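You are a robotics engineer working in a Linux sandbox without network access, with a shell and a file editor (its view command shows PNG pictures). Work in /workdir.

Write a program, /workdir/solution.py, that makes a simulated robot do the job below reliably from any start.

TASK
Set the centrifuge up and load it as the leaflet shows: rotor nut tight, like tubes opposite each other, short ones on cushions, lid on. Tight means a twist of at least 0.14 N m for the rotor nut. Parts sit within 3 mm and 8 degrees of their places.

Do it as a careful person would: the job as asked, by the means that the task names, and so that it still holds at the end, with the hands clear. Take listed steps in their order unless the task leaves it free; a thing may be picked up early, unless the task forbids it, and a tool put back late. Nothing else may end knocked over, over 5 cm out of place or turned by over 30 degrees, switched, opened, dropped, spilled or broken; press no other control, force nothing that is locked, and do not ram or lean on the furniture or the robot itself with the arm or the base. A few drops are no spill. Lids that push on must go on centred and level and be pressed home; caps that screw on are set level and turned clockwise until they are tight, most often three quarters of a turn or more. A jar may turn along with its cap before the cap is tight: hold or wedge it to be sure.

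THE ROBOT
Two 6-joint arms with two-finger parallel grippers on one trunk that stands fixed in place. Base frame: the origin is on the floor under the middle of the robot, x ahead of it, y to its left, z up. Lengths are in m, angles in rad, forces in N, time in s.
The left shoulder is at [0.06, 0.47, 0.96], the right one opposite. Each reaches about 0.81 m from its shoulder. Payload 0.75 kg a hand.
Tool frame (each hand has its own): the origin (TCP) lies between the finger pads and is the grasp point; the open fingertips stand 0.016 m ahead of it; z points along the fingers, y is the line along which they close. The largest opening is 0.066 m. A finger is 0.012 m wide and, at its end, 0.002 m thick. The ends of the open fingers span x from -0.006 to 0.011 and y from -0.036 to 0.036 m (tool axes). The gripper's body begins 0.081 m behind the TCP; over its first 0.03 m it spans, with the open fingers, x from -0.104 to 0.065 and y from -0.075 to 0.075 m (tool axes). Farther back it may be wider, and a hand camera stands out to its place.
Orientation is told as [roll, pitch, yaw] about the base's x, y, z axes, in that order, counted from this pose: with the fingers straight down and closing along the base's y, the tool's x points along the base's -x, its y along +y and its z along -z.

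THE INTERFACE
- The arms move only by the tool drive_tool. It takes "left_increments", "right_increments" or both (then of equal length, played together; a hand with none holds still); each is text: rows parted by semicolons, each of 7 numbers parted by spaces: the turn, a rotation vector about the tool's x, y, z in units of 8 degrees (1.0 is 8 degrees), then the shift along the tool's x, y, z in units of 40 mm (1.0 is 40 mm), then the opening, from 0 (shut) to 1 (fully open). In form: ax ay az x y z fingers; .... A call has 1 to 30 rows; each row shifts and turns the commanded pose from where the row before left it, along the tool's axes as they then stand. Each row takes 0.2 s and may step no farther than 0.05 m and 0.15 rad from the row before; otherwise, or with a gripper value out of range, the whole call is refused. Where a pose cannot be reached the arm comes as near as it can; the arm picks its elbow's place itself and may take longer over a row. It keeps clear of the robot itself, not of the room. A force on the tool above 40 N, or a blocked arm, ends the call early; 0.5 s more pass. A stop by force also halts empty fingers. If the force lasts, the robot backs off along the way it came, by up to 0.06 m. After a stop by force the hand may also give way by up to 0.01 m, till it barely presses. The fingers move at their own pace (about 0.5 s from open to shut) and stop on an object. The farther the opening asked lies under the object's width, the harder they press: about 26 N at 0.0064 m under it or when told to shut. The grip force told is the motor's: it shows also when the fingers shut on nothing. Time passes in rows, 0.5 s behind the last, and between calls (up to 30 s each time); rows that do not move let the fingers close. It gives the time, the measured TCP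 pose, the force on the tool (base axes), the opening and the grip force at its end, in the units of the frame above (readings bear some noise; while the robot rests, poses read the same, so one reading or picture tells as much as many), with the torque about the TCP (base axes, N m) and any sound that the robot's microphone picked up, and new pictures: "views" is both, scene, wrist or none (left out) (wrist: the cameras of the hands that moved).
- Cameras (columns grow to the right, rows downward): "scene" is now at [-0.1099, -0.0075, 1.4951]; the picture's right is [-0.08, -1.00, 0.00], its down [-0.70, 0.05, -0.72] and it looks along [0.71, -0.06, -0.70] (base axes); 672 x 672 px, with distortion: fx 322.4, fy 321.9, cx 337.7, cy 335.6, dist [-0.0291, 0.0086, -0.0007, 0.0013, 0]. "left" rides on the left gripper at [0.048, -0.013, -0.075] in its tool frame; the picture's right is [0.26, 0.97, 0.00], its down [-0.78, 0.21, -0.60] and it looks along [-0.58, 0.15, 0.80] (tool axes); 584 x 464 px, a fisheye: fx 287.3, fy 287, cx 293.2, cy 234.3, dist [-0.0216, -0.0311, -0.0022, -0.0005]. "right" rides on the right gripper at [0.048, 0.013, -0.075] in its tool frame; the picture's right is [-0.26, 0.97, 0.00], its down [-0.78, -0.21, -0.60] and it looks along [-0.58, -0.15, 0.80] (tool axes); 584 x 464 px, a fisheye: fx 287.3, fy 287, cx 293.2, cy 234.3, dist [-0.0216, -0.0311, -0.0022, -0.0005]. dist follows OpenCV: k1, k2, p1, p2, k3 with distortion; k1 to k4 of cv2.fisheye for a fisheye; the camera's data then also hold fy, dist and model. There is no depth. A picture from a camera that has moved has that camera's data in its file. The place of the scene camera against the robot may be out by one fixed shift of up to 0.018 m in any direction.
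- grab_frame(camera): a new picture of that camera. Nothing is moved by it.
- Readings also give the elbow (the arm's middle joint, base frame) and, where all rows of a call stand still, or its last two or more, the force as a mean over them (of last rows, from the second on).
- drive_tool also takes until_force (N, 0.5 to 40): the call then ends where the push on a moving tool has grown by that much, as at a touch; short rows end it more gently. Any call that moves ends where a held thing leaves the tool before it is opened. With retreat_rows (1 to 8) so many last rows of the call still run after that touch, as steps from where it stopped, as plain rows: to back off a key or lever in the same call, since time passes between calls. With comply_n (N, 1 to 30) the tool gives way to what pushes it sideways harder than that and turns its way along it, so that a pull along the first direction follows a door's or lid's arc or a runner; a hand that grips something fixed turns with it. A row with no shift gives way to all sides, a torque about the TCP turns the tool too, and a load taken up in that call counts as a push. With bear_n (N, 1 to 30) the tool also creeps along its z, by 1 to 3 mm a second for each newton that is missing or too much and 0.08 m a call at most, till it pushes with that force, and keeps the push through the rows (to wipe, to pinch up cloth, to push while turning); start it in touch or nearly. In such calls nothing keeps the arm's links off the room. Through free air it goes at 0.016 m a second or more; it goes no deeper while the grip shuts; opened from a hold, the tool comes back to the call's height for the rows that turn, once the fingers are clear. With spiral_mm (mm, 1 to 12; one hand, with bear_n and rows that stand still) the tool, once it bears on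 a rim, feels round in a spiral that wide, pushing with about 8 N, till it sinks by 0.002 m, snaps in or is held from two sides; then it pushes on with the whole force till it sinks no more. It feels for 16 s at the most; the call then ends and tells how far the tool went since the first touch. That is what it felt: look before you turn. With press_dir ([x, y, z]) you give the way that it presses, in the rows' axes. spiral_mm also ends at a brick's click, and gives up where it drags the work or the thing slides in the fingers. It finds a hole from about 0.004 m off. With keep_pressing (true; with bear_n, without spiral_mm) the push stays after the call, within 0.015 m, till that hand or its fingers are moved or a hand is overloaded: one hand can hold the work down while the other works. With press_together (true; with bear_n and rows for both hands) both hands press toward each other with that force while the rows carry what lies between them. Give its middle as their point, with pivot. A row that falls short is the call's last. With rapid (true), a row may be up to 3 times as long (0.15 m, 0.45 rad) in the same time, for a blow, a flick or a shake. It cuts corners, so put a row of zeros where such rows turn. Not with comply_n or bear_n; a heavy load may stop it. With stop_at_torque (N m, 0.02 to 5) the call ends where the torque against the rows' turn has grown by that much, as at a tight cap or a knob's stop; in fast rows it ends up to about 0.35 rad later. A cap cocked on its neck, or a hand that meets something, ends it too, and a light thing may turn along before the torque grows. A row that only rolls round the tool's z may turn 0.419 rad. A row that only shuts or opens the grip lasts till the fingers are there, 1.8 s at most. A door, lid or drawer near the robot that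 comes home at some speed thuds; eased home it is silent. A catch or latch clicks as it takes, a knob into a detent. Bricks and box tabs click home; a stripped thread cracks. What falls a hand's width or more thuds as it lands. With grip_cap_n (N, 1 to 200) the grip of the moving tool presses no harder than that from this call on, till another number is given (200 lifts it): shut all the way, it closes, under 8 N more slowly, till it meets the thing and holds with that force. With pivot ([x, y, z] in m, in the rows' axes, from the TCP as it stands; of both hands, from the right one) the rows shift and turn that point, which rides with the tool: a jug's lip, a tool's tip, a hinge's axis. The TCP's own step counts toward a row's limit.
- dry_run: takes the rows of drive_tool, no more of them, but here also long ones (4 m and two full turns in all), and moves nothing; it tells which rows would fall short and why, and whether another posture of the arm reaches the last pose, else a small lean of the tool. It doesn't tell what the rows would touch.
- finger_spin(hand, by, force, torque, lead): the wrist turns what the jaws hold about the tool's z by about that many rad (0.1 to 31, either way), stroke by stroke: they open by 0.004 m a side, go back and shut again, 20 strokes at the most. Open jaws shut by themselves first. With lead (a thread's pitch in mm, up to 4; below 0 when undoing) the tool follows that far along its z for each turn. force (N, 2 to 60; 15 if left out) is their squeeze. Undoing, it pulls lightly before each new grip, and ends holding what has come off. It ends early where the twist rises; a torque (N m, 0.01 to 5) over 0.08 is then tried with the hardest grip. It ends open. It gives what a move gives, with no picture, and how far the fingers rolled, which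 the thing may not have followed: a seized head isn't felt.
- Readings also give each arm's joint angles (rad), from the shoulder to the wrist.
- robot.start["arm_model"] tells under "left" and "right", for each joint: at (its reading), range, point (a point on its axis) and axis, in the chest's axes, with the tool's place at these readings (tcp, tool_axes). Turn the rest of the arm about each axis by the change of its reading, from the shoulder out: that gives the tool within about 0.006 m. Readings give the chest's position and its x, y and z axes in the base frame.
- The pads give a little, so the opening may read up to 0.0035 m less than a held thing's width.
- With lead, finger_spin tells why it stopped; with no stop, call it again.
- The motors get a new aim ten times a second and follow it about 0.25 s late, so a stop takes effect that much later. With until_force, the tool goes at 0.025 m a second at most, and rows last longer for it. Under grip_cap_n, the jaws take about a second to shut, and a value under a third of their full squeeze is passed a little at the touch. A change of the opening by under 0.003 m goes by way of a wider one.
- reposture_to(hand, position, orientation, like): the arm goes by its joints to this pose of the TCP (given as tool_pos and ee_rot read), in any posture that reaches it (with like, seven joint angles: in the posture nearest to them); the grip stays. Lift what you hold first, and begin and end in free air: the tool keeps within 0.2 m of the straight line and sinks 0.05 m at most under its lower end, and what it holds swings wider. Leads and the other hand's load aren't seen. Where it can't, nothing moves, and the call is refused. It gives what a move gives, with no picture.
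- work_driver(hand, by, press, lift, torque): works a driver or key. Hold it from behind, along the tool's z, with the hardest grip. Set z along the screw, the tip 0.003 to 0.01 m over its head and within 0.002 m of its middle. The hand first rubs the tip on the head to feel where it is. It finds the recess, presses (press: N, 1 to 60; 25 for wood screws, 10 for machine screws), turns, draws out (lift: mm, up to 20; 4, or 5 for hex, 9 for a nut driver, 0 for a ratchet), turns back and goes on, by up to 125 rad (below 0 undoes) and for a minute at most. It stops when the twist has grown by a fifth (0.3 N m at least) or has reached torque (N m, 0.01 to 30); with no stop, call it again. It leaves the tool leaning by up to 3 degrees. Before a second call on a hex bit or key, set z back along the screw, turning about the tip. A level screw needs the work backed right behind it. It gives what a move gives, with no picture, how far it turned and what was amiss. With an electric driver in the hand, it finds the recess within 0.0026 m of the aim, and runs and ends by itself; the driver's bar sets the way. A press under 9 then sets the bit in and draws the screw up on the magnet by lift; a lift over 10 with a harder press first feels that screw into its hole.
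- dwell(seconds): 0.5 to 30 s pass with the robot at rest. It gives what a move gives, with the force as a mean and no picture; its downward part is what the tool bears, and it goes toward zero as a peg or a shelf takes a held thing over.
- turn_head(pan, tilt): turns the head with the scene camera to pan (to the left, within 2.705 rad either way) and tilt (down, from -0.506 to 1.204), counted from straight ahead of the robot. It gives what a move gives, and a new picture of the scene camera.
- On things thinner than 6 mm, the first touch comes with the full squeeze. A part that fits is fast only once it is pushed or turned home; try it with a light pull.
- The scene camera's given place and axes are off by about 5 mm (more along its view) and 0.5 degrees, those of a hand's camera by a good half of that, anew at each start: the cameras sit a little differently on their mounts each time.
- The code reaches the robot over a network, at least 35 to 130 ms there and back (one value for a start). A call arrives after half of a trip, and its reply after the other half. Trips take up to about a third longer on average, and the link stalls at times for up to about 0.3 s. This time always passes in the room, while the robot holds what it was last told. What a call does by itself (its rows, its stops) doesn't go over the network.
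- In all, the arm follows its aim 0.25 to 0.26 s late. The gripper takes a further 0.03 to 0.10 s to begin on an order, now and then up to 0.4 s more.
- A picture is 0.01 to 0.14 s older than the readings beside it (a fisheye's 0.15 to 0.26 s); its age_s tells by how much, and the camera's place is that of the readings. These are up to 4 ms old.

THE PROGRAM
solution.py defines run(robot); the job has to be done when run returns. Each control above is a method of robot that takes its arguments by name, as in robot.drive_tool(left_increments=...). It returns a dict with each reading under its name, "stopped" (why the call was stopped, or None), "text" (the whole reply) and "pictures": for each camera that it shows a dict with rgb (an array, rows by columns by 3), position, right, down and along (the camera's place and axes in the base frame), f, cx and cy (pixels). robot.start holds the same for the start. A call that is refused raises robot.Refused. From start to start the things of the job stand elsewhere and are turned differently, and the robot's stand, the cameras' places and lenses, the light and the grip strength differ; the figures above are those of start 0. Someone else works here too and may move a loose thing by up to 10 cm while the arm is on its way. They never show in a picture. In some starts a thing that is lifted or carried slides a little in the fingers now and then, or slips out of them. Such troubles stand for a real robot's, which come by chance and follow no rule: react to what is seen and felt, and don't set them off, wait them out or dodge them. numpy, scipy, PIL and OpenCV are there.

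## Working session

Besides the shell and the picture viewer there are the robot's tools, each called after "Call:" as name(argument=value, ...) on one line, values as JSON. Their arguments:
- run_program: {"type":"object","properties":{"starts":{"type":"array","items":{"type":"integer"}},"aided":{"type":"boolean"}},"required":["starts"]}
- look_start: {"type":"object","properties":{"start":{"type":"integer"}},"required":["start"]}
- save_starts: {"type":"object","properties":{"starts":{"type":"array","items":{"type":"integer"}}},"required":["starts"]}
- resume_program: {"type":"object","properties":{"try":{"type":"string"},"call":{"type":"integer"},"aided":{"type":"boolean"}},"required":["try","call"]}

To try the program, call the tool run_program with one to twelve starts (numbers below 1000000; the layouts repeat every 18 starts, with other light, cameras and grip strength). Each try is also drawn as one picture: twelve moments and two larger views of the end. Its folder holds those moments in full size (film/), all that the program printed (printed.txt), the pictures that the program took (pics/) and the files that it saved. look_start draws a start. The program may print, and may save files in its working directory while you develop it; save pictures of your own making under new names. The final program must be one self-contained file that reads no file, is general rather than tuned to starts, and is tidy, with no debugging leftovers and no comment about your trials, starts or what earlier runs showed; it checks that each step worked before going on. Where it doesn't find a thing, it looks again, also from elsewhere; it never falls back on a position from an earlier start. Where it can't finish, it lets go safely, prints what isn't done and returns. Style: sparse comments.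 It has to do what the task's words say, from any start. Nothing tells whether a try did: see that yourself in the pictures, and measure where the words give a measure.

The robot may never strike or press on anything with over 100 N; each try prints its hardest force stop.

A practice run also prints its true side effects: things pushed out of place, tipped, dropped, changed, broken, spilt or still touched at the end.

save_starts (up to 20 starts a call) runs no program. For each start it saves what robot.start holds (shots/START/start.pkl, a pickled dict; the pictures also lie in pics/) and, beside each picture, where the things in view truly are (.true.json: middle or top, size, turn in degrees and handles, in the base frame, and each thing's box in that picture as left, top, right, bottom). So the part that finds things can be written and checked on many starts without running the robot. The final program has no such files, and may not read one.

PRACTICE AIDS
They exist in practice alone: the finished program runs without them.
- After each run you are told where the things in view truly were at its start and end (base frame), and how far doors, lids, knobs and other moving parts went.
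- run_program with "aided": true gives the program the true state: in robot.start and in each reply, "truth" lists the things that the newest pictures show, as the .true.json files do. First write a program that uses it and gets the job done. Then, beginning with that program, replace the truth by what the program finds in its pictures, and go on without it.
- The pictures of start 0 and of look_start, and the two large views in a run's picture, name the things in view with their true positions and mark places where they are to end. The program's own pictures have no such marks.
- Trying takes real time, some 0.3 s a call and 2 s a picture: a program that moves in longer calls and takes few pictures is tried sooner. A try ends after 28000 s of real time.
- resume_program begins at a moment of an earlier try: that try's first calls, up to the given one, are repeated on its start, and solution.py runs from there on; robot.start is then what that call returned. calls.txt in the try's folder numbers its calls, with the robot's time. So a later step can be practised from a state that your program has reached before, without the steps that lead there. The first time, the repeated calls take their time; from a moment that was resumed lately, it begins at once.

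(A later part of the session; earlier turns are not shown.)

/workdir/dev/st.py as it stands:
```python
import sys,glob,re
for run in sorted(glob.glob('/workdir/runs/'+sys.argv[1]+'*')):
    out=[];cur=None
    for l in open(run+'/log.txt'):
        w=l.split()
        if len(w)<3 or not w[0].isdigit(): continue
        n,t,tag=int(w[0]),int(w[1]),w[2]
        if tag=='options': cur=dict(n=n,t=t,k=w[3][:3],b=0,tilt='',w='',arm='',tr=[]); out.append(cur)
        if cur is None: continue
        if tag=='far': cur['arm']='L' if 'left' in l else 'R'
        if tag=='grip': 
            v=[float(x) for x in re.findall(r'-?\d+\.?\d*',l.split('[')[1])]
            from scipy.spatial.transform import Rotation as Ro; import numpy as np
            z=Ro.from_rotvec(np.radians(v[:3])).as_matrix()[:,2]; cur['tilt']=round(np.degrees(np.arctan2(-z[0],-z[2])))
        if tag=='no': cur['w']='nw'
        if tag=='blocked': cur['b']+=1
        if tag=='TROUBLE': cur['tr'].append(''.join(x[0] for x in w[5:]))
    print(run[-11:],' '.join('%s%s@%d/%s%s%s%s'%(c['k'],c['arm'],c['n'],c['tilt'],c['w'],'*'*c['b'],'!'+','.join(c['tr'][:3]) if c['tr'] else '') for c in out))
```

Call:
run_program(starts=[80,98,88,72,73,74,75,82,84,85], aided=true)

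```text
start 80: the program ran to its end; ended at 1603 s after 1030 calls; force stops 0; side effects: none; picture: runs/033_start80/film.png
truly, at the start (base frame, m): centrifuge middle [0.423, -0.015, 0.794], turned -87.0 degrees; damper ring middle [0.565, 0.503, 0.745], turned -7.0 degrees; rotor middle [0.44, 0.285, 0.767], turned -90.0 degrees; tube sleeve middle [0.651, 0.138, 0.773], turned -103.0 degrees; yellow-capped tube middle [0.555, -0.228, 0.785], turned -87.0 degrees; tube sleeve middle [0.439, 0.149, 0.777], turned -8.0 degrees; purple-capped tube middle [0.561, -0.348, 0.785], turned -87.0 degrees; tube sleeve middle [0.537, 0.169, 0.777], turned 119.0 degrees; tube cushion middle [0.261, 0.22, 0.75], turned 29.0 degrees; short green-capped tube middle [0.541, -0.549, 0.771], turned -114.0 degrees; tube sleeve middle [0.616, 0.192, 0.773], turned 167.0 degrees; yellow-capped tube middle [0.559, -0.308, 0.785], turned -87.0 degrees; tube sleeve middle [0.607, 0.33, 0.773], turned -84.0 degrees; purple-capped tube middle [0.557, -0.268, 0.785], turned -87.0 degrees; tube sleeve middle [0.517, 0.433, 0.773], turned 31.0 degrees; short green-capped tube middle [0.62, -0.163, 0.771], turned 143.0 degrees
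truly, at the end (base frame, m): centrifuge middle [0.423, -0.015, 0.794], turned -87.0 degrees; rotor middle [0.448, -0.013, 0.815], turned -28.0 degrees; tube sleeve middle [0.394, -0.047, 0.806], turned -88.0 degrees; yellow-capped tube middle [0.397, 0.014, 0.816], turned -19.0 degrees; tube sleeve middle [0.505, -0.043, 0.806], turned 16.0 degrees; purple-capped tube middle [0.399, -0.044, 0.815], turned 45.0 degrees; tube sleeve middle [0.45, -0.077, 0.806], turned 63.0 degrees; short green-capped tube middle [0.447, 0.039, 0.824], turned -99.0 degrees; tube sleeve middle [0.502, 0.021, 0.806], turned 120.0 degrees; yellow-capped tube middle [0.499, -0.041, 0.816], turned 9.0 degrees; tube sleeve middle [0.446, 0.05, 0.806], turned -176.0 degrees; purple-capped tube middle [0.496, 0.017, 0.815], turned -54.0 degrees; tube sleeve middle [0.391, 0.017, 0.806], turned -107.0 degrees; short green-capped tube middle [0.45, -0.066, 0.824], turned 143.0 degrees; centrifuge lid middle [0.449, -0.013, 0.864], turned -70.0 degrees; rotor nut middle [0.448, -0.014, 0.841], turned 147.0 degrees
too many tries
the cushion is not where it was
no grip was found on the cushion
no hand can get at the cushion
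the yellow tube is not where it was
The centrifuge is set up and loaded.

start 98: the program ran to its end; ended at 1352 s after 917 calls; force stops 0; side effects: none; picture: runs/033_start98/film.png
truly, at the start (base frame, m): centrifuge middle [0.423, -0.015, 0.794], turned -87.0 degrees; damper ring middle [0.565, 0.503, 0.745], turned -7.0 degrees; rotor middle [0.44, 0.285, 0.767], turned -90.0 degrees; tube sleeve middle [0.651, 0.138, 0.773], turned -103.0 degrees; yellow-capped tube middle [0.555, -0.228, 0.785], turned -87.0 degrees; tube sleeve middle [0.439, 0.149, 0.777], turned -8.0 degrees; purple-capped tube middle [0.56, -0.348, 0.785], turned -87.0 degrees; tube sleeve middle [0.537, 0.169, 0.777], turned 119.0 degrees; tube cushion middle [0.261, 0.22, 0.75], turned 29.0 degrees; short green-capped tube middle [0.541, -0.549, 0.771], turned -114.0 degrees; tube sleeve middle [0.616, 0.192, 0.773], turned 167.0 degrees; yellow-capped tube middle [0.559, -0.308, 0.785], turned -87.0 degrees; tube sleeve middle [0.607, 0.33, 0.773], turned -85.0 degrees; purple-capped tube middle [0.557, -0.268, 0.785], turned -87.0 degrees; tube sleeve middle [0.517, 0.433, 0.773], turned 31.0 degrees; short green-capped tube middle [0.62, -0.164, 0.771], turned 143.0 degrees
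truly, at the end (base frame, m): centrifuge middle [0.422, -0.016, 0.794], turned -87.0 degrees; rotor middle [0.447, -0.014, 0.815], turned -29.0 degrees; tube sleeve middle [0.392, -0.047, 0.806], turned -89.0 degrees; yellow-capped tube middle [0.498, -0.042, 0.815], turned -32.0 degrees; tube sleeve middle [0.503, -0.046, 0.806], turned 15.0 degrees; purple-capped tube middle [0.496, 0.015, 0.815], turned -26.0 degrees; tube sleeve middle [0.446, 0.05, 0.806], turned 72.0 degrees; short green-capped tube middle [0.446, 0.038, 0.824], turned -100.0 degrees; tube sleeve middle [0.502, 0.018, 0.806], turned 90.0 degrees; yellow-capped tube middle [0.397, 0.014, 0.816], turned -82.0 degrees; tube sleeve middle [0.448, -0.078, 0.806], turned -152.0 degrees; purple-capped tube middle [0.398, -0.044, 0.815], turned 7.0 degrees; tube sleeve middle [0.391, 0.017, 0.806], turned -108.0 degrees; short green-capped tube middle [0.448, -0.066, 0.824], turned 163.0 degrees; centrifuge lid middle [0.448, -0.013, 0.864], turned -70.0 degrees; rotor nut middle [0.447, -0.014, 0.841], turned -33.0 degrees
the cushion is not where it was
too many tries
The centrifuge is set up and loaded.

start 88: the program ran to its end; ended at 505 s after 224 calls; force stops 0; side effects: none; picture: runs/033_start88/film.png
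truly, at the start (base frame, m): centrifuge middle [0.416, -0.026, 0.794], turned -90.0 degrees; rotor middle [0.433, 0.278, 0.767], turned -89.0 degrees; tube sleeve middle [0.611, 0.205, 0.773], turned 176.0 degrees; yellow-capped tube middle [0.556, -0.258, 0.785], turned -89.0 degrees; tube sleeve middle [0.436, 0.42, 0.773], turned 149.0 degrees; purple-capped tube middle [0.557, -0.378, 0.785], turned -89.0 degrees; tube sleeve middle [0.312, 0.277, 0.777], turned -172.0 degrees; tube cushion middle [0.514, 0.428, 0.75], turned -73.0 degrees; short green-capped tube middle [0.646, -0.02, 0.771], turned 173.0 degrees; tube sleeve middle [0.631, 0.404, 0.773], turned -80.0 degrees; yellow-capped tube middle [0.557, -0.338, 0.785], turned -89.0 degrees; tube sleeve middle [0.694, 0.337, 0.773], turned -54.0 degrees; purple-capped tube middle [0.557, -0.298, 0.785], turned -89.0 degrees; tube sleeve middle [0.629, 0.122, 0.773], turned 99.0 degrees; tube cushion middle [0.559, 0.458, 0.75], turned -168.0 degrees; short green-capped tube middle [0.602, -0.194, 0.771], turned 132.0 degrees
truly, at the end (base frame, m): centrifuge middle [0.377, -0.038, 0.794], turned -89.0 degrees; damper ring middle [0.605, 0.045, 0.745], turned -59.0 degrees; rotor middle [0.433, 0.278, 0.767], turned -89.0 degrees; tube sleeve middle [0.611, 0.205, 0.773], turned 176.0 degrees; yellow-capped tube middle [0.556, -0.258, 0.785], turned -89.0 degrees; tube sleeve middle [0.436, 0.42, 0.773], turned 149.0 degrees; purple-capped tube middle [0.557, -0.378, 0.785], turned -89.0 degrees; tube sleeve middle [0.312, 0.277, 0.777], turned -172.0 degrees; tube cushion middle [0.514, 0.428, 0.75], turned -73.0 degrees; short green-capped tube middle [0.526, -0.521, 0.771], turned -172.0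 degrees; tube sleeve middle [0.631, 0.404, 0.773], turned -80.0 degrees; yellow-capped tube middle [0.557, -0.338, 0.785], turned -89.0 degrees; tube sleeve middle [0.694, 0.337, 0.773], turned -54.0 degrees; purple-capped tube middle [0.557, -0.298, 0.785], turned -89.0 degrees; tube sleeve middle [0.629, 0.122, 0.773], turned 99.0 degrees; tube cushion middle [0.559, 0.458, 0.75], turned -168.0 degrees
no hand can get at the damper ring
no hand can get at the damper ring
no hand can get at the damper ring
no hand can get at the damper ring
no hand can get at the damper ring
no hand can get at the damper ring
no hand can get at the damper ring
no hand can get at the damper ring
no hand can get at the damper ring
Stopped: no hand can get at the damper ring
Not done: making room, damper ring, rotor, rotor nut, sleeves, cushions, tubes, lid

start 72: the program ran to its end; ended at 1176 s after 783 calls; force stops 0; side effects: none; picture: runs/033_start72/film.png
truly, at the start (base frame, m): centrifuge middle [0.469, -0.041, 0.794], turned 85.0 degrees; damper ring middle [0.692, 0.284, 0.745], turned 60.0 degrees; rotor middle [0.422, 0.291, 0.767], turned 90.0 degrees; tube sleeve middle [0.723, 0.424, 0.773], turned -112.0 degrees; yellow-capped tube middle [0.613, -0.255, 0.785], turned -90.0 degrees; tube sleeve middle [0.709, 0.127, 0.773], turned 128.0 degrees; purple-capped tube middle [0.613, -0.375, 0.785], turned -90.0 degrees; tube sleeve middle [0.606, 0.42, 0.773], turned 8.0 degrees; tube cushion middle [0.301, 0.335, 0.75], turned 108.0 degrees; short green-capped tube middle [0.72, -0.369, 0.771], turned 11.0 degrees; tube sleeve middle [0.656, 0.154, 0.773], turned -25.0 degrees; yellow-capped tube middle [0.613, -0.335, 0.785],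 turned -90.0 degrees; tube sleeve middle [0.517, 0.152, 0.777], turned 126.0 degrees; purple-capped tube middle [0.613, -0.295, 0.785], turned -90.0 degrees; tube sleeve middle [0.759, 0.324, 0.773], turned 33.0 degrees; tube cushion middle [0.405, 0.416, 0.75], turned 53.0 degrees
truly, at the end (base frame, m): centrifuge middle [0.468, -0.042, 0.794], turned 85.0 degrees; rotor middle [0.443, -0.04, 0.815], turned -36.0 degrees; tube sleeve middle [0.501, -0.014, 0.806], turned 148.0 degrees; yellow-capped tube middle [0.396, -0.006, 0.815], turned -106.0 degrees; tube sleeve middle [0.391, -0.002, 0.806], turned 92.0 degrees; purple-capped tube middle [0.495, -0.016, 0.815], turned 39.0 degrees; tube sleeve middle [0.495, -0.077, 0.806], turned -10.0 degrees; short green-capped tube middle [0.438, -0.092, 0.824], turned 67.0 degrees; tube sleeve middle [0.385, -0.066, 0.806], turned -36.0 degrees; yellow-capped tube middle [0.489, -0.073, 0.815], turned 5.0 degrees; tube sleeve middle [0.437, -0.103, 0.806], turned 61.0 degrees; purple-capped tube middle [0.39, -0.063, 0.815], turned -26.0 degrees; tube sleeve middle [0.449, 0.024, 0.806], turned -4.0 degrees; short green-capped tube middle [0.448, 0.012, 0.824], turned 106.0 degrees; centrifuge lid middle [0.443, -0.039, 0.864], turned -66.0 degrees; rotor nut middle [0.443, -0.04, 0.841], turned -38.0 degrees
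The centrifuge is set up and loaded.

start 73: the program ran to its end; ended at 1486 s after 908 calls; force stops 0; side effects: none; picture: runs/033_start73/film.png
truly, at the start (base frame, m): centrifuge middle [0.425, -0.136, 0.794], turned -87.0 degrees; damper ring middle [0.645, 0.057, 0.745], turned 80.0 degrees; rotor middle [0.44, 0.185, 0.767], turned -90.0 degrees; tube sleeve middle [0.666, 0.324, 0.773], turned -13.0 degrees; yellow-capped tube middle [0.563, -0.355, 0.785], turned -90.0 degrees; tube sleeve middle [0.536, 0.338, 0.773], turned 75.0 degrees; purple-capped tube middle [0.563, -0.475, 0.785], turned -90.0 degrees; tube sleeve middle [0.675, 0.136, 0.773], turned 10.0 degrees; tube cushion middle [0.266, 0.247, 0.75], turned 43.0 degrees; short green-capped tube middle [0.624, -0.498, 0.771], turned -33.0 degrees; tube sleeve middle [0.666, 0.19, 0.773], turned 98.0 degrees; yellow-capped tube middle [0.563, -0.435, 0.785], turned -90.0 degrees; tube sleeve middle [0.435, 0.08, 0.777], turned 95.0 degrees; purple-capped tube middle [0.563, -0.395, 0.785], turned -90.0 degrees; tube sleeve middle [0.617, -0.035, 0.773], turned -37.0 degrees; tube cushion middle [0.291, 0.057, 0.754], turned 24.0 degrees
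truly, at the end (base frame, m): centrifuge middle [0.387, -0.14, 0.794], turned -85.0 degrees; rotor middle [0.412, -0.137, 0.815], turned 156.0 degrees; tube sleeve middle [0.354, -0.111, 0.806], turned -88.0 degrees; yellow-capped tube middle [0.36, -0.114, 0.815], turned -89.0 degrees; tube sleeve middle [0.405, -0.074, 0.806], turned -32.0 degrees; purple-capped tube middle [0.365, -0.171, 0.815], turned -38.0 degrees; tube sleeve middle [0.36, -0.174, 0.806], turned 23.0 degrees; short green-capped tube middle [0.407, -0.086, 0.824], turned -75.0 degrees; tube sleeve middle [0.464, -0.1, 0.806], turned 11.0 degrees; yellow-capped tube middle [0.465, -0.161, 0.815], turned 30.0 degrees; tube sleeve middle [0.418, -0.201, 0.806], turned 108.0 degrees; purple-capped tube middle [0.458, -0.104, 0.815], turned 84.0 degrees; tube sleeve middle [0.471, -0.163, 0.806], turned 92.0 degrees; short green-capped tube middle [0.418, -0.189, 0.824], turned 170.0 degrees; centrifuge lid middle [0.412, -0.136, 0.864], turned -56.0 degrees; rotor nut middle [0.412, -0.138, 0.841], turned 149.0 degrees
The centrifuge is set up and loaded.

start 74: the program ran to its end; ended at 512 s after 312 calls; force stops 0; side effects: none; picture: runs/033_start74/film.png
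truly, at the start (base frame, m): centrifuge middle [0.435, 0.057, 0.794], turned -94.0 degrees; damper ring middle [0.619, 0.264, 0.745], turned 121.0 degrees; rotor middle [0.415, 0.384, 0.767], turned -90.0 degrees; tube sleeve middle [0.696, 0.525, 0.773], turned -141.0 degrees; yellow-capped tube middle [0.563, -0.155, 0.785], turned -90.0 degrees; tube sleeve middle [0.547, 0.354, 0.777], turned -121.0 degrees; purple-capped tube middle [0.563, -0.275, 0.785], turned -90.0 degrees; tube sleeve middle [0.61, 0.512, 0.773], turned -96.0 degrees; tube cushion middle [0.304, 0.31, 0.754], turned -64.0 degrees; short green-capped tube middle [0.74, -0.263, 0.771], turned -4.0 degrees; tube sleeve middle [0.647, 0.029, 0.773], turned 36.0 degrees; yellow-capped tube middle [0.563, -0.235, 0.785], turned -90.0 degrees; tube sleeve middle [0.382, 0.498, 0.773], turned 94.0 degrees; purple-capped tube middle [0.563, -0.195, 0.785], turned -90.0 degrees; tube sleeve middle [0.269, 0.369, 0.777], turned -142.0 degrees; tube cushion middle [0.594, 0.449, 0.75], turned 143.0 degrees
truly, at the end (base frame, m): centrifuge middle [0.405, 0.059, 0.794], turned -95.0 degrees; damper ring middle [0.431, 0.057, 0.787], turned 84.0 degrees; rotor middle [0.43, 0.057, 0.815], turned -155.0 degrees; tube sleeve middle [0.696, 0.525, 0.773], turned -141.0 degrees; yellow-capped tube middle [0.563, -0.155, 0.785], turned -90.0 degrees; tube sleeve middle [0.547, 0.354, 0.777], turned -121.0 degrees; purple-capped tube middle [0.563, -0.275, 0.785], turned -90.0 degrees; tube sleeve middle [0.61, 0.512, 0.773], turned -96.0 degrees; tube cushion middle [0.304, 0.31, 0.754], turned -64.0 degrees; short green-capped tube middle [0.74, -0.263, 0.771], turned -4.0 degrees; tube sleeve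 middle [0.527, 0.556, 0.773], turned 6.0 degrees; yellow-capped tube middle [0.563, -0.235, 0.785], turned -90.0 degrees; tube sleeve middle [0.382, 0.498, 0.773], turned 94.0 degrees; purple-capped tube middle [0.563, -0.195, 0.785], turned -90.0 degrees; tube sleeve middle [0.269, 0.369, 0.777], turned -142.0 degrees; tube cushion middle [0.594, 0.449, 0.75], turned 143.0 degrees
the damper ring is not where it was
Stopped: the rotor nut was not found
Not done: rotor nut, sleeves, cushions, tubes, lid

start 75: the program ran to its end; ended at 1451 s after 936 calls; force stops 0; side effects: none; picture: runs/033_start75/film.png
truly, at the start (base frame, m): centrifuge middle [0.435, -0.13, 0.794], turned -90.0 degrees; damper ring middle [0.653, 0.078, 0.745], turned -50.0 degrees; rotor middle [0.44, 0.185, 0.767], turned -90.0 degrees; tube sleeve middle [0.608, 0.264, 0.773], turned -68.0 degrees; yellow-capped tube middle [0.557, -0.357, 0.785], turned -90.0 degrees; tube sleeve middle [0.372, 0.337, 0.773], turned 32.0 degrees; purple-capped tube middle [0.557, -0.477, 0.785], turned -90.0 degrees; tube sleeve middle [0.629, -0.139, 0.773], turned -74.0 degrees; tube cushion middle [0.342, 0.069, 0.754], turned 12.0 degrees; short green-capped tube middle [0.71, -0.414, 0.771], turned 99.0 degrees; tube sleeve middle [0.641, 0.001, 0.773], turned -75.0 degrees; yellow-capped tube middle [0.557, -0.437, 0.785], turned -90.0 degrees; tube sleeve middle [0.432, 0.018, 0.773], turned -46.0 degrees; purple-capped tube middle [0.557, -0.397, 0.785], turned -90.0 degrees; tube sleeve middle [0.663, 0.143, 0.773], turned -123.0 degrees; tube cushion middle [0.482, 0.323, 0.75], turned 71.0 degrees
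truly, at the end (base frame, m): centrifuge middle [0.435, -0.13, 0.794], turned -90.0 degrees; rotor middle [0.46, -0.13, 0.815], turned 152.0 degrees; tube sleeve middle [0.458, -0.066, 0.806], turned -156.0 degrees; yellow-capped tube middle [0.412, -0.16, 0.815], turned -32.0 degrees; tube sleeve middle [0.404, -0.099, 0.806], turned 96.0 degrees; purple-capped tube middle [0.462, -0.187, 0.815], turned -40.0 degrees; tube sleeve middle [0.462, -0.194, 0.806], turned -34.0 degrees; short green-capped tube middle [0.415, -0.105, 0.824], turned 107.0 degrees; tube sleeve middle [0.406, -0.164, 0.806], turned -95.0 degrees; yellow-capped tube middle [0.509, -0.1, 0.815], turned 73.0 degrees; tube sleeve middle [0.517, -0.16, 0.806], turned 45.0 degrees; purple-capped tube middle [0.458, -0.073, 0.815], turned -137.0 degrees; tube sleeve middle [0.515, -0.096, 0.806], turned -33.0 degrees; short green-capped tube middle [0.506, -0.155, 0.824], turned -58.0 degrees; centrifuge lid middle [0.461, -0.129, 0.864], turned -76.0 degrees; rotor nut middle [0.46, -0.13, 0.841], turned -60.0 degrees
the fingers missed the sleeve
the lid does not sit right
The centrifuge is set up and loaded.

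start 82: the program ran to its end; ended at 353 s after 191 calls; force stops 0; side effects: none; picture: runs/033_start82/film.png
truly, at the start (base frame, m): centrifuge middle [0.418, -0.049, 0.794], turned -89.0 degrees; damper ring middle [0.425, 0.156, 0.749], turned 82.0 degrees; rotor middle [0.44, 0.285, 0.767], turned -90.0 degrees; tube sleeve middle [0.651, 0.319, 0.773], turned 32.0 degrees; yellow-capped tube middle [0.563, -0.255, 0.785], turned -90.0 degrees; tube sleeve middle [0.402, 0.428, 0.773], turned -148.0 degrees; purple-capped tube middle [0.563, -0.375, 0.785], turned -90.0 degrees; tube sleeve middle [0.646, 0.126, 0.773], turned 85.0 degrees; tube cushion middle [0.561, 0.216, 0.754], turned -113.0 degrees; short green-capped tube middle [0.607, -0.4, 0.771], turned -92.0 degrees; tube sleeve middle [0.359, 0.171, 0.777], turned 83.0 degrees; yellow-capped tube middle [0.563, -0.335, 0.785], turned -90.0 degrees; tube sleeve middle [0.648, 0.26, 0.773], turned 41.0 degrees; purple-capped tube middle [0.563, -0.295, 0.785], turned -90.0 degrees; tube sleeve middle [0.663, -0.098, 0.773], turned 170.0 degrees; short green-capped tube middle [0.603, -0.311, 0.771], turned 37.0 degrees
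truly, at the end (base frame, m): centrifuge middle [0.418, -0.049, 0.794], turned -89.0 degrees; rotor middle [0.443, -0.048, 0.815], turned -33.0 degrees; tube sleeve middle [0.651, 0.319, 0.773], turned 32.0 degrees; yellow-capped tube middle [0.563, -0.255, 0.785], turned -90.0 degrees; tube sleeve middle [0.402, 0.428, 0.773], turned -148.0 degrees; purple-capped tube middle [0.563, -0.375, 0.785], turned -90.0 degrees; tube sleeve middle [0.646, 0.126, 0.773], turned 85.0 degrees; tube cushion middle [0.561, 0.216, 0.754], turned -113.0 degrees; short green-capped tube middle [0.607, -0.4, 0.771], turned -92.0 degrees; tube sleeve middle [0.359, 0.171, 0.777], turned 83.0 degrees; yellow-capped tube middle [0.563, -0.335, 0.785], turned -90.0 degrees; tube sleeve middle [0.648, 0.26, 0.773], turned 41.0 degrees; purple-capped tube middle [0.563, -0.295, 0.785], turned -90.0 degrees; tube sleeve middle [0.663, -0.098, 0.773], turned 170.0 degrees; tube cushion middle [0.613, 0.417, 0.75], turned -153.0 degrees; short green-capped tube middle [0.603, -0.311, 0.771], turned 37.0 degrees
the rotor slipped out of the fingers
Stopped: the rotor was not found
Not done: rotor, rotor nut, sleeves, cushions, tubes, lid

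start 84: the program ran to its end; ended at 1283 s after 833 calls; force stops 0; side effects: none; picture: runs/033_start84/film.png
truly, at the start (base frame, m): centrifuge middle [0.42, -0.052, 0.794], turned -89.0 degrees; damper ring middle [0.465, 0.428, 0.745], turned 14.0 degrees; rotor middle [0.413, 0.264, 0.767], turned -90.0 degrees; tube sleeve middle [0.671, 0.371, 0.773], turned 115.0 degrees; yellow-capped tube middle [0.555, -0.256, 0.785], turned -88.0 degrees; tube sleeve middle [0.636, 0.081, 0.773], turned 87.0 degrees; purple-capped tube middle [0.56, -0.376, 0.785], turned -88.0 degrees; tube sleeve middle [0.627, 0.004, 0.773], turned 100.0 degrees; tube cushion middle [0.52, 0.158, 0.754], turned -122.0 degrees; short green-capped tube middle [0.607, -0.274, 0.771], turned -156.0 degrees; tube sleeve middle [0.651, 0.303, 0.773], turned 87.0 degrees; yellow-capped tube middle [0.558, -0.336, 0.785], turned -88.0 degrees; tube sleeve middle [0.689, 0.232, 0.773], turned -17.0 degrees; purple-capped tube middle [0.556, -0.296, 0.785], turned -88.0 degrees; tube sleeve middle [0.594, 0.353, 0.773], turned 154.0 degrees; tube cushion middle [0.518, 0.226, 0.754], turned -86.0 degrees
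truly, at the end (base frame, m): centrifuge middle [0.398, -0.053, 0.794], turned -89.0 degrees; rotor middle [0.423, -0.052, 0.815], turned 152.0 degrees; tube sleeve middle [0.425, -0.116, 0.806], turned 32.0 degrees; yellow-capped tube middle [0.374, -0.082, 0.816], turned -1.0 degrees; tube sleeve middle [0.369, -0.086, 0.806], turned 106.0 degrees; purple-capped tube middle [0.422, 0.005, 0.815], turned -145.0 degrees; tube sleeve middle [0.421, 0.012, 0.806], turned 110.0 degrees; short green-capped tube middle [0.377, -0.028, 0.824], turned -151.0 degrees; tube sleeve middle [0.367, -0.022, 0.806], turned 24.0 degrees; yellow-capped tube middle [0.472, -0.022, 0.815], turned 62.0 degrees; tube sleeve middle [0.478, -0.018, 0.806], turned -97.0 degrees; purple-capped tube middle [0.425, -0.109, 0.815], turned -104.0 degrees; tube sleeve middle [0.479, -0.082, 0.806], turned 131.0 degrees; short green-capped tube middle [0.469, -0.077, 0.824], turned -171.0 degrees; centrifuge lid middle [0.424, -0.051, 0.864], turned -56.0 degrees; rotor nut middle [0.423, -0.052, 0.841], turned 147.0 degrees
the cushion is not where it was
no grip was found on the cushion
no hand can get at the cushion
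the fingers missed the cushion
The centrifuge is set up and loaded.

start 85: the program ran to its end; ended at 1436 s after 946 calls; force stops 0; side effects: none; picture: runs/033_start85/film.png
truly, at the start (base frame, m): centrifuge middle [0.44, -0.052, 0.794], turned -91.0 degrees; damper ring middle [0.302, 0.23, 0.749], turned -5.0 degrees; rotor middle [0.44, 0.285, 0.767], turned -90.0 degrees; tube sleeve middle [0.658, 0.071, 0.773], turned -129.0 degrees; yellow-capped tube middle [0.563, -0.255, 0.785], turned -90.0 degrees; tube sleeve middle [0.488, 0.118, 0.773], turned 10.0 degrees; purple-capped tube middle [0.563, -0.375, 0.785], turned -90.0 degrees; tube sleeve middle [0.675, 0.257, 0.773], turned 172.0 degrees; tube cushion middle [0.441, 0.419, 0.75], turned 76.0 degrees; short green-capped tube middle [0.632, -0.415, 0.771], turned -88.0 degrees; tube sleeve middle [0.322, 0.365, 0.777], turned 80.0 degrees; yellow-capped tube middle [0.563, -0.335, 0.785], turned -90.0 degrees; tube sleeve middle [0.556, 0.442, 0.773], turned -143.0 degrees; purple-capped tube middle [0.563, -0.295, 0.785], turned -90.0 degrees; tube sleeve middle [0.657, -0.013, 0.773], turned 119.0 degrees; tube cushion middle [0.616, 0.096, 0.75], turned -159.0 degrees
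truly, at the end (base frame, m): centrifuge middle [0.416, -0.054, 0.794], turned -88.0 degrees; rotor middle [0.441, -0.053, 0.815], turned 150.0 degrees; tube sleeve middle [0.386, -0.085, 0.806], turned -125.0 degrees; yellow-capped tube middle [0.391, -0.025, 0.815], turned -96.0 degrees; tube sleeve middle [0.441, -0.117, 0.806], turned -30.0 degrees; purple-capped tube middle [0.391, -0.082, 0.815], turned 20.0 degrees; tube sleeve middle [0.497, -0.022, 0.806], turned 92.0 degrees; short green-capped tube middle [0.441, -0.105, 0.824], turned -83.0 degrees; tube sleeve middle [0.441, 0.01, 0.806], turned 150.0 degrees; yellow-capped tube middle [0.491, -0.082, 0.816], turned 11.0 degrees; tube sleeve middle [0.497, -0.085, 0.806], turned -172.0 degrees; purple-capped tube middle [0.491, -0.025, 0.815], turned 81.0 degrees; tube sleeve middle [0.386, -0.022, 0.806], turned 22.0 degrees; short green-capped tube middle [0.441, -0.001, 0.824], turned 172.0 degrees; centrifuge lid middle [0.441, -0.053, 0.864], turned -58.0 degrees; rotor nut middle [0.441, -0.053, 0.841], turned 60.0 degrees
the lid slipped out of the fingers
The centrifuge is set up and loaded.
```

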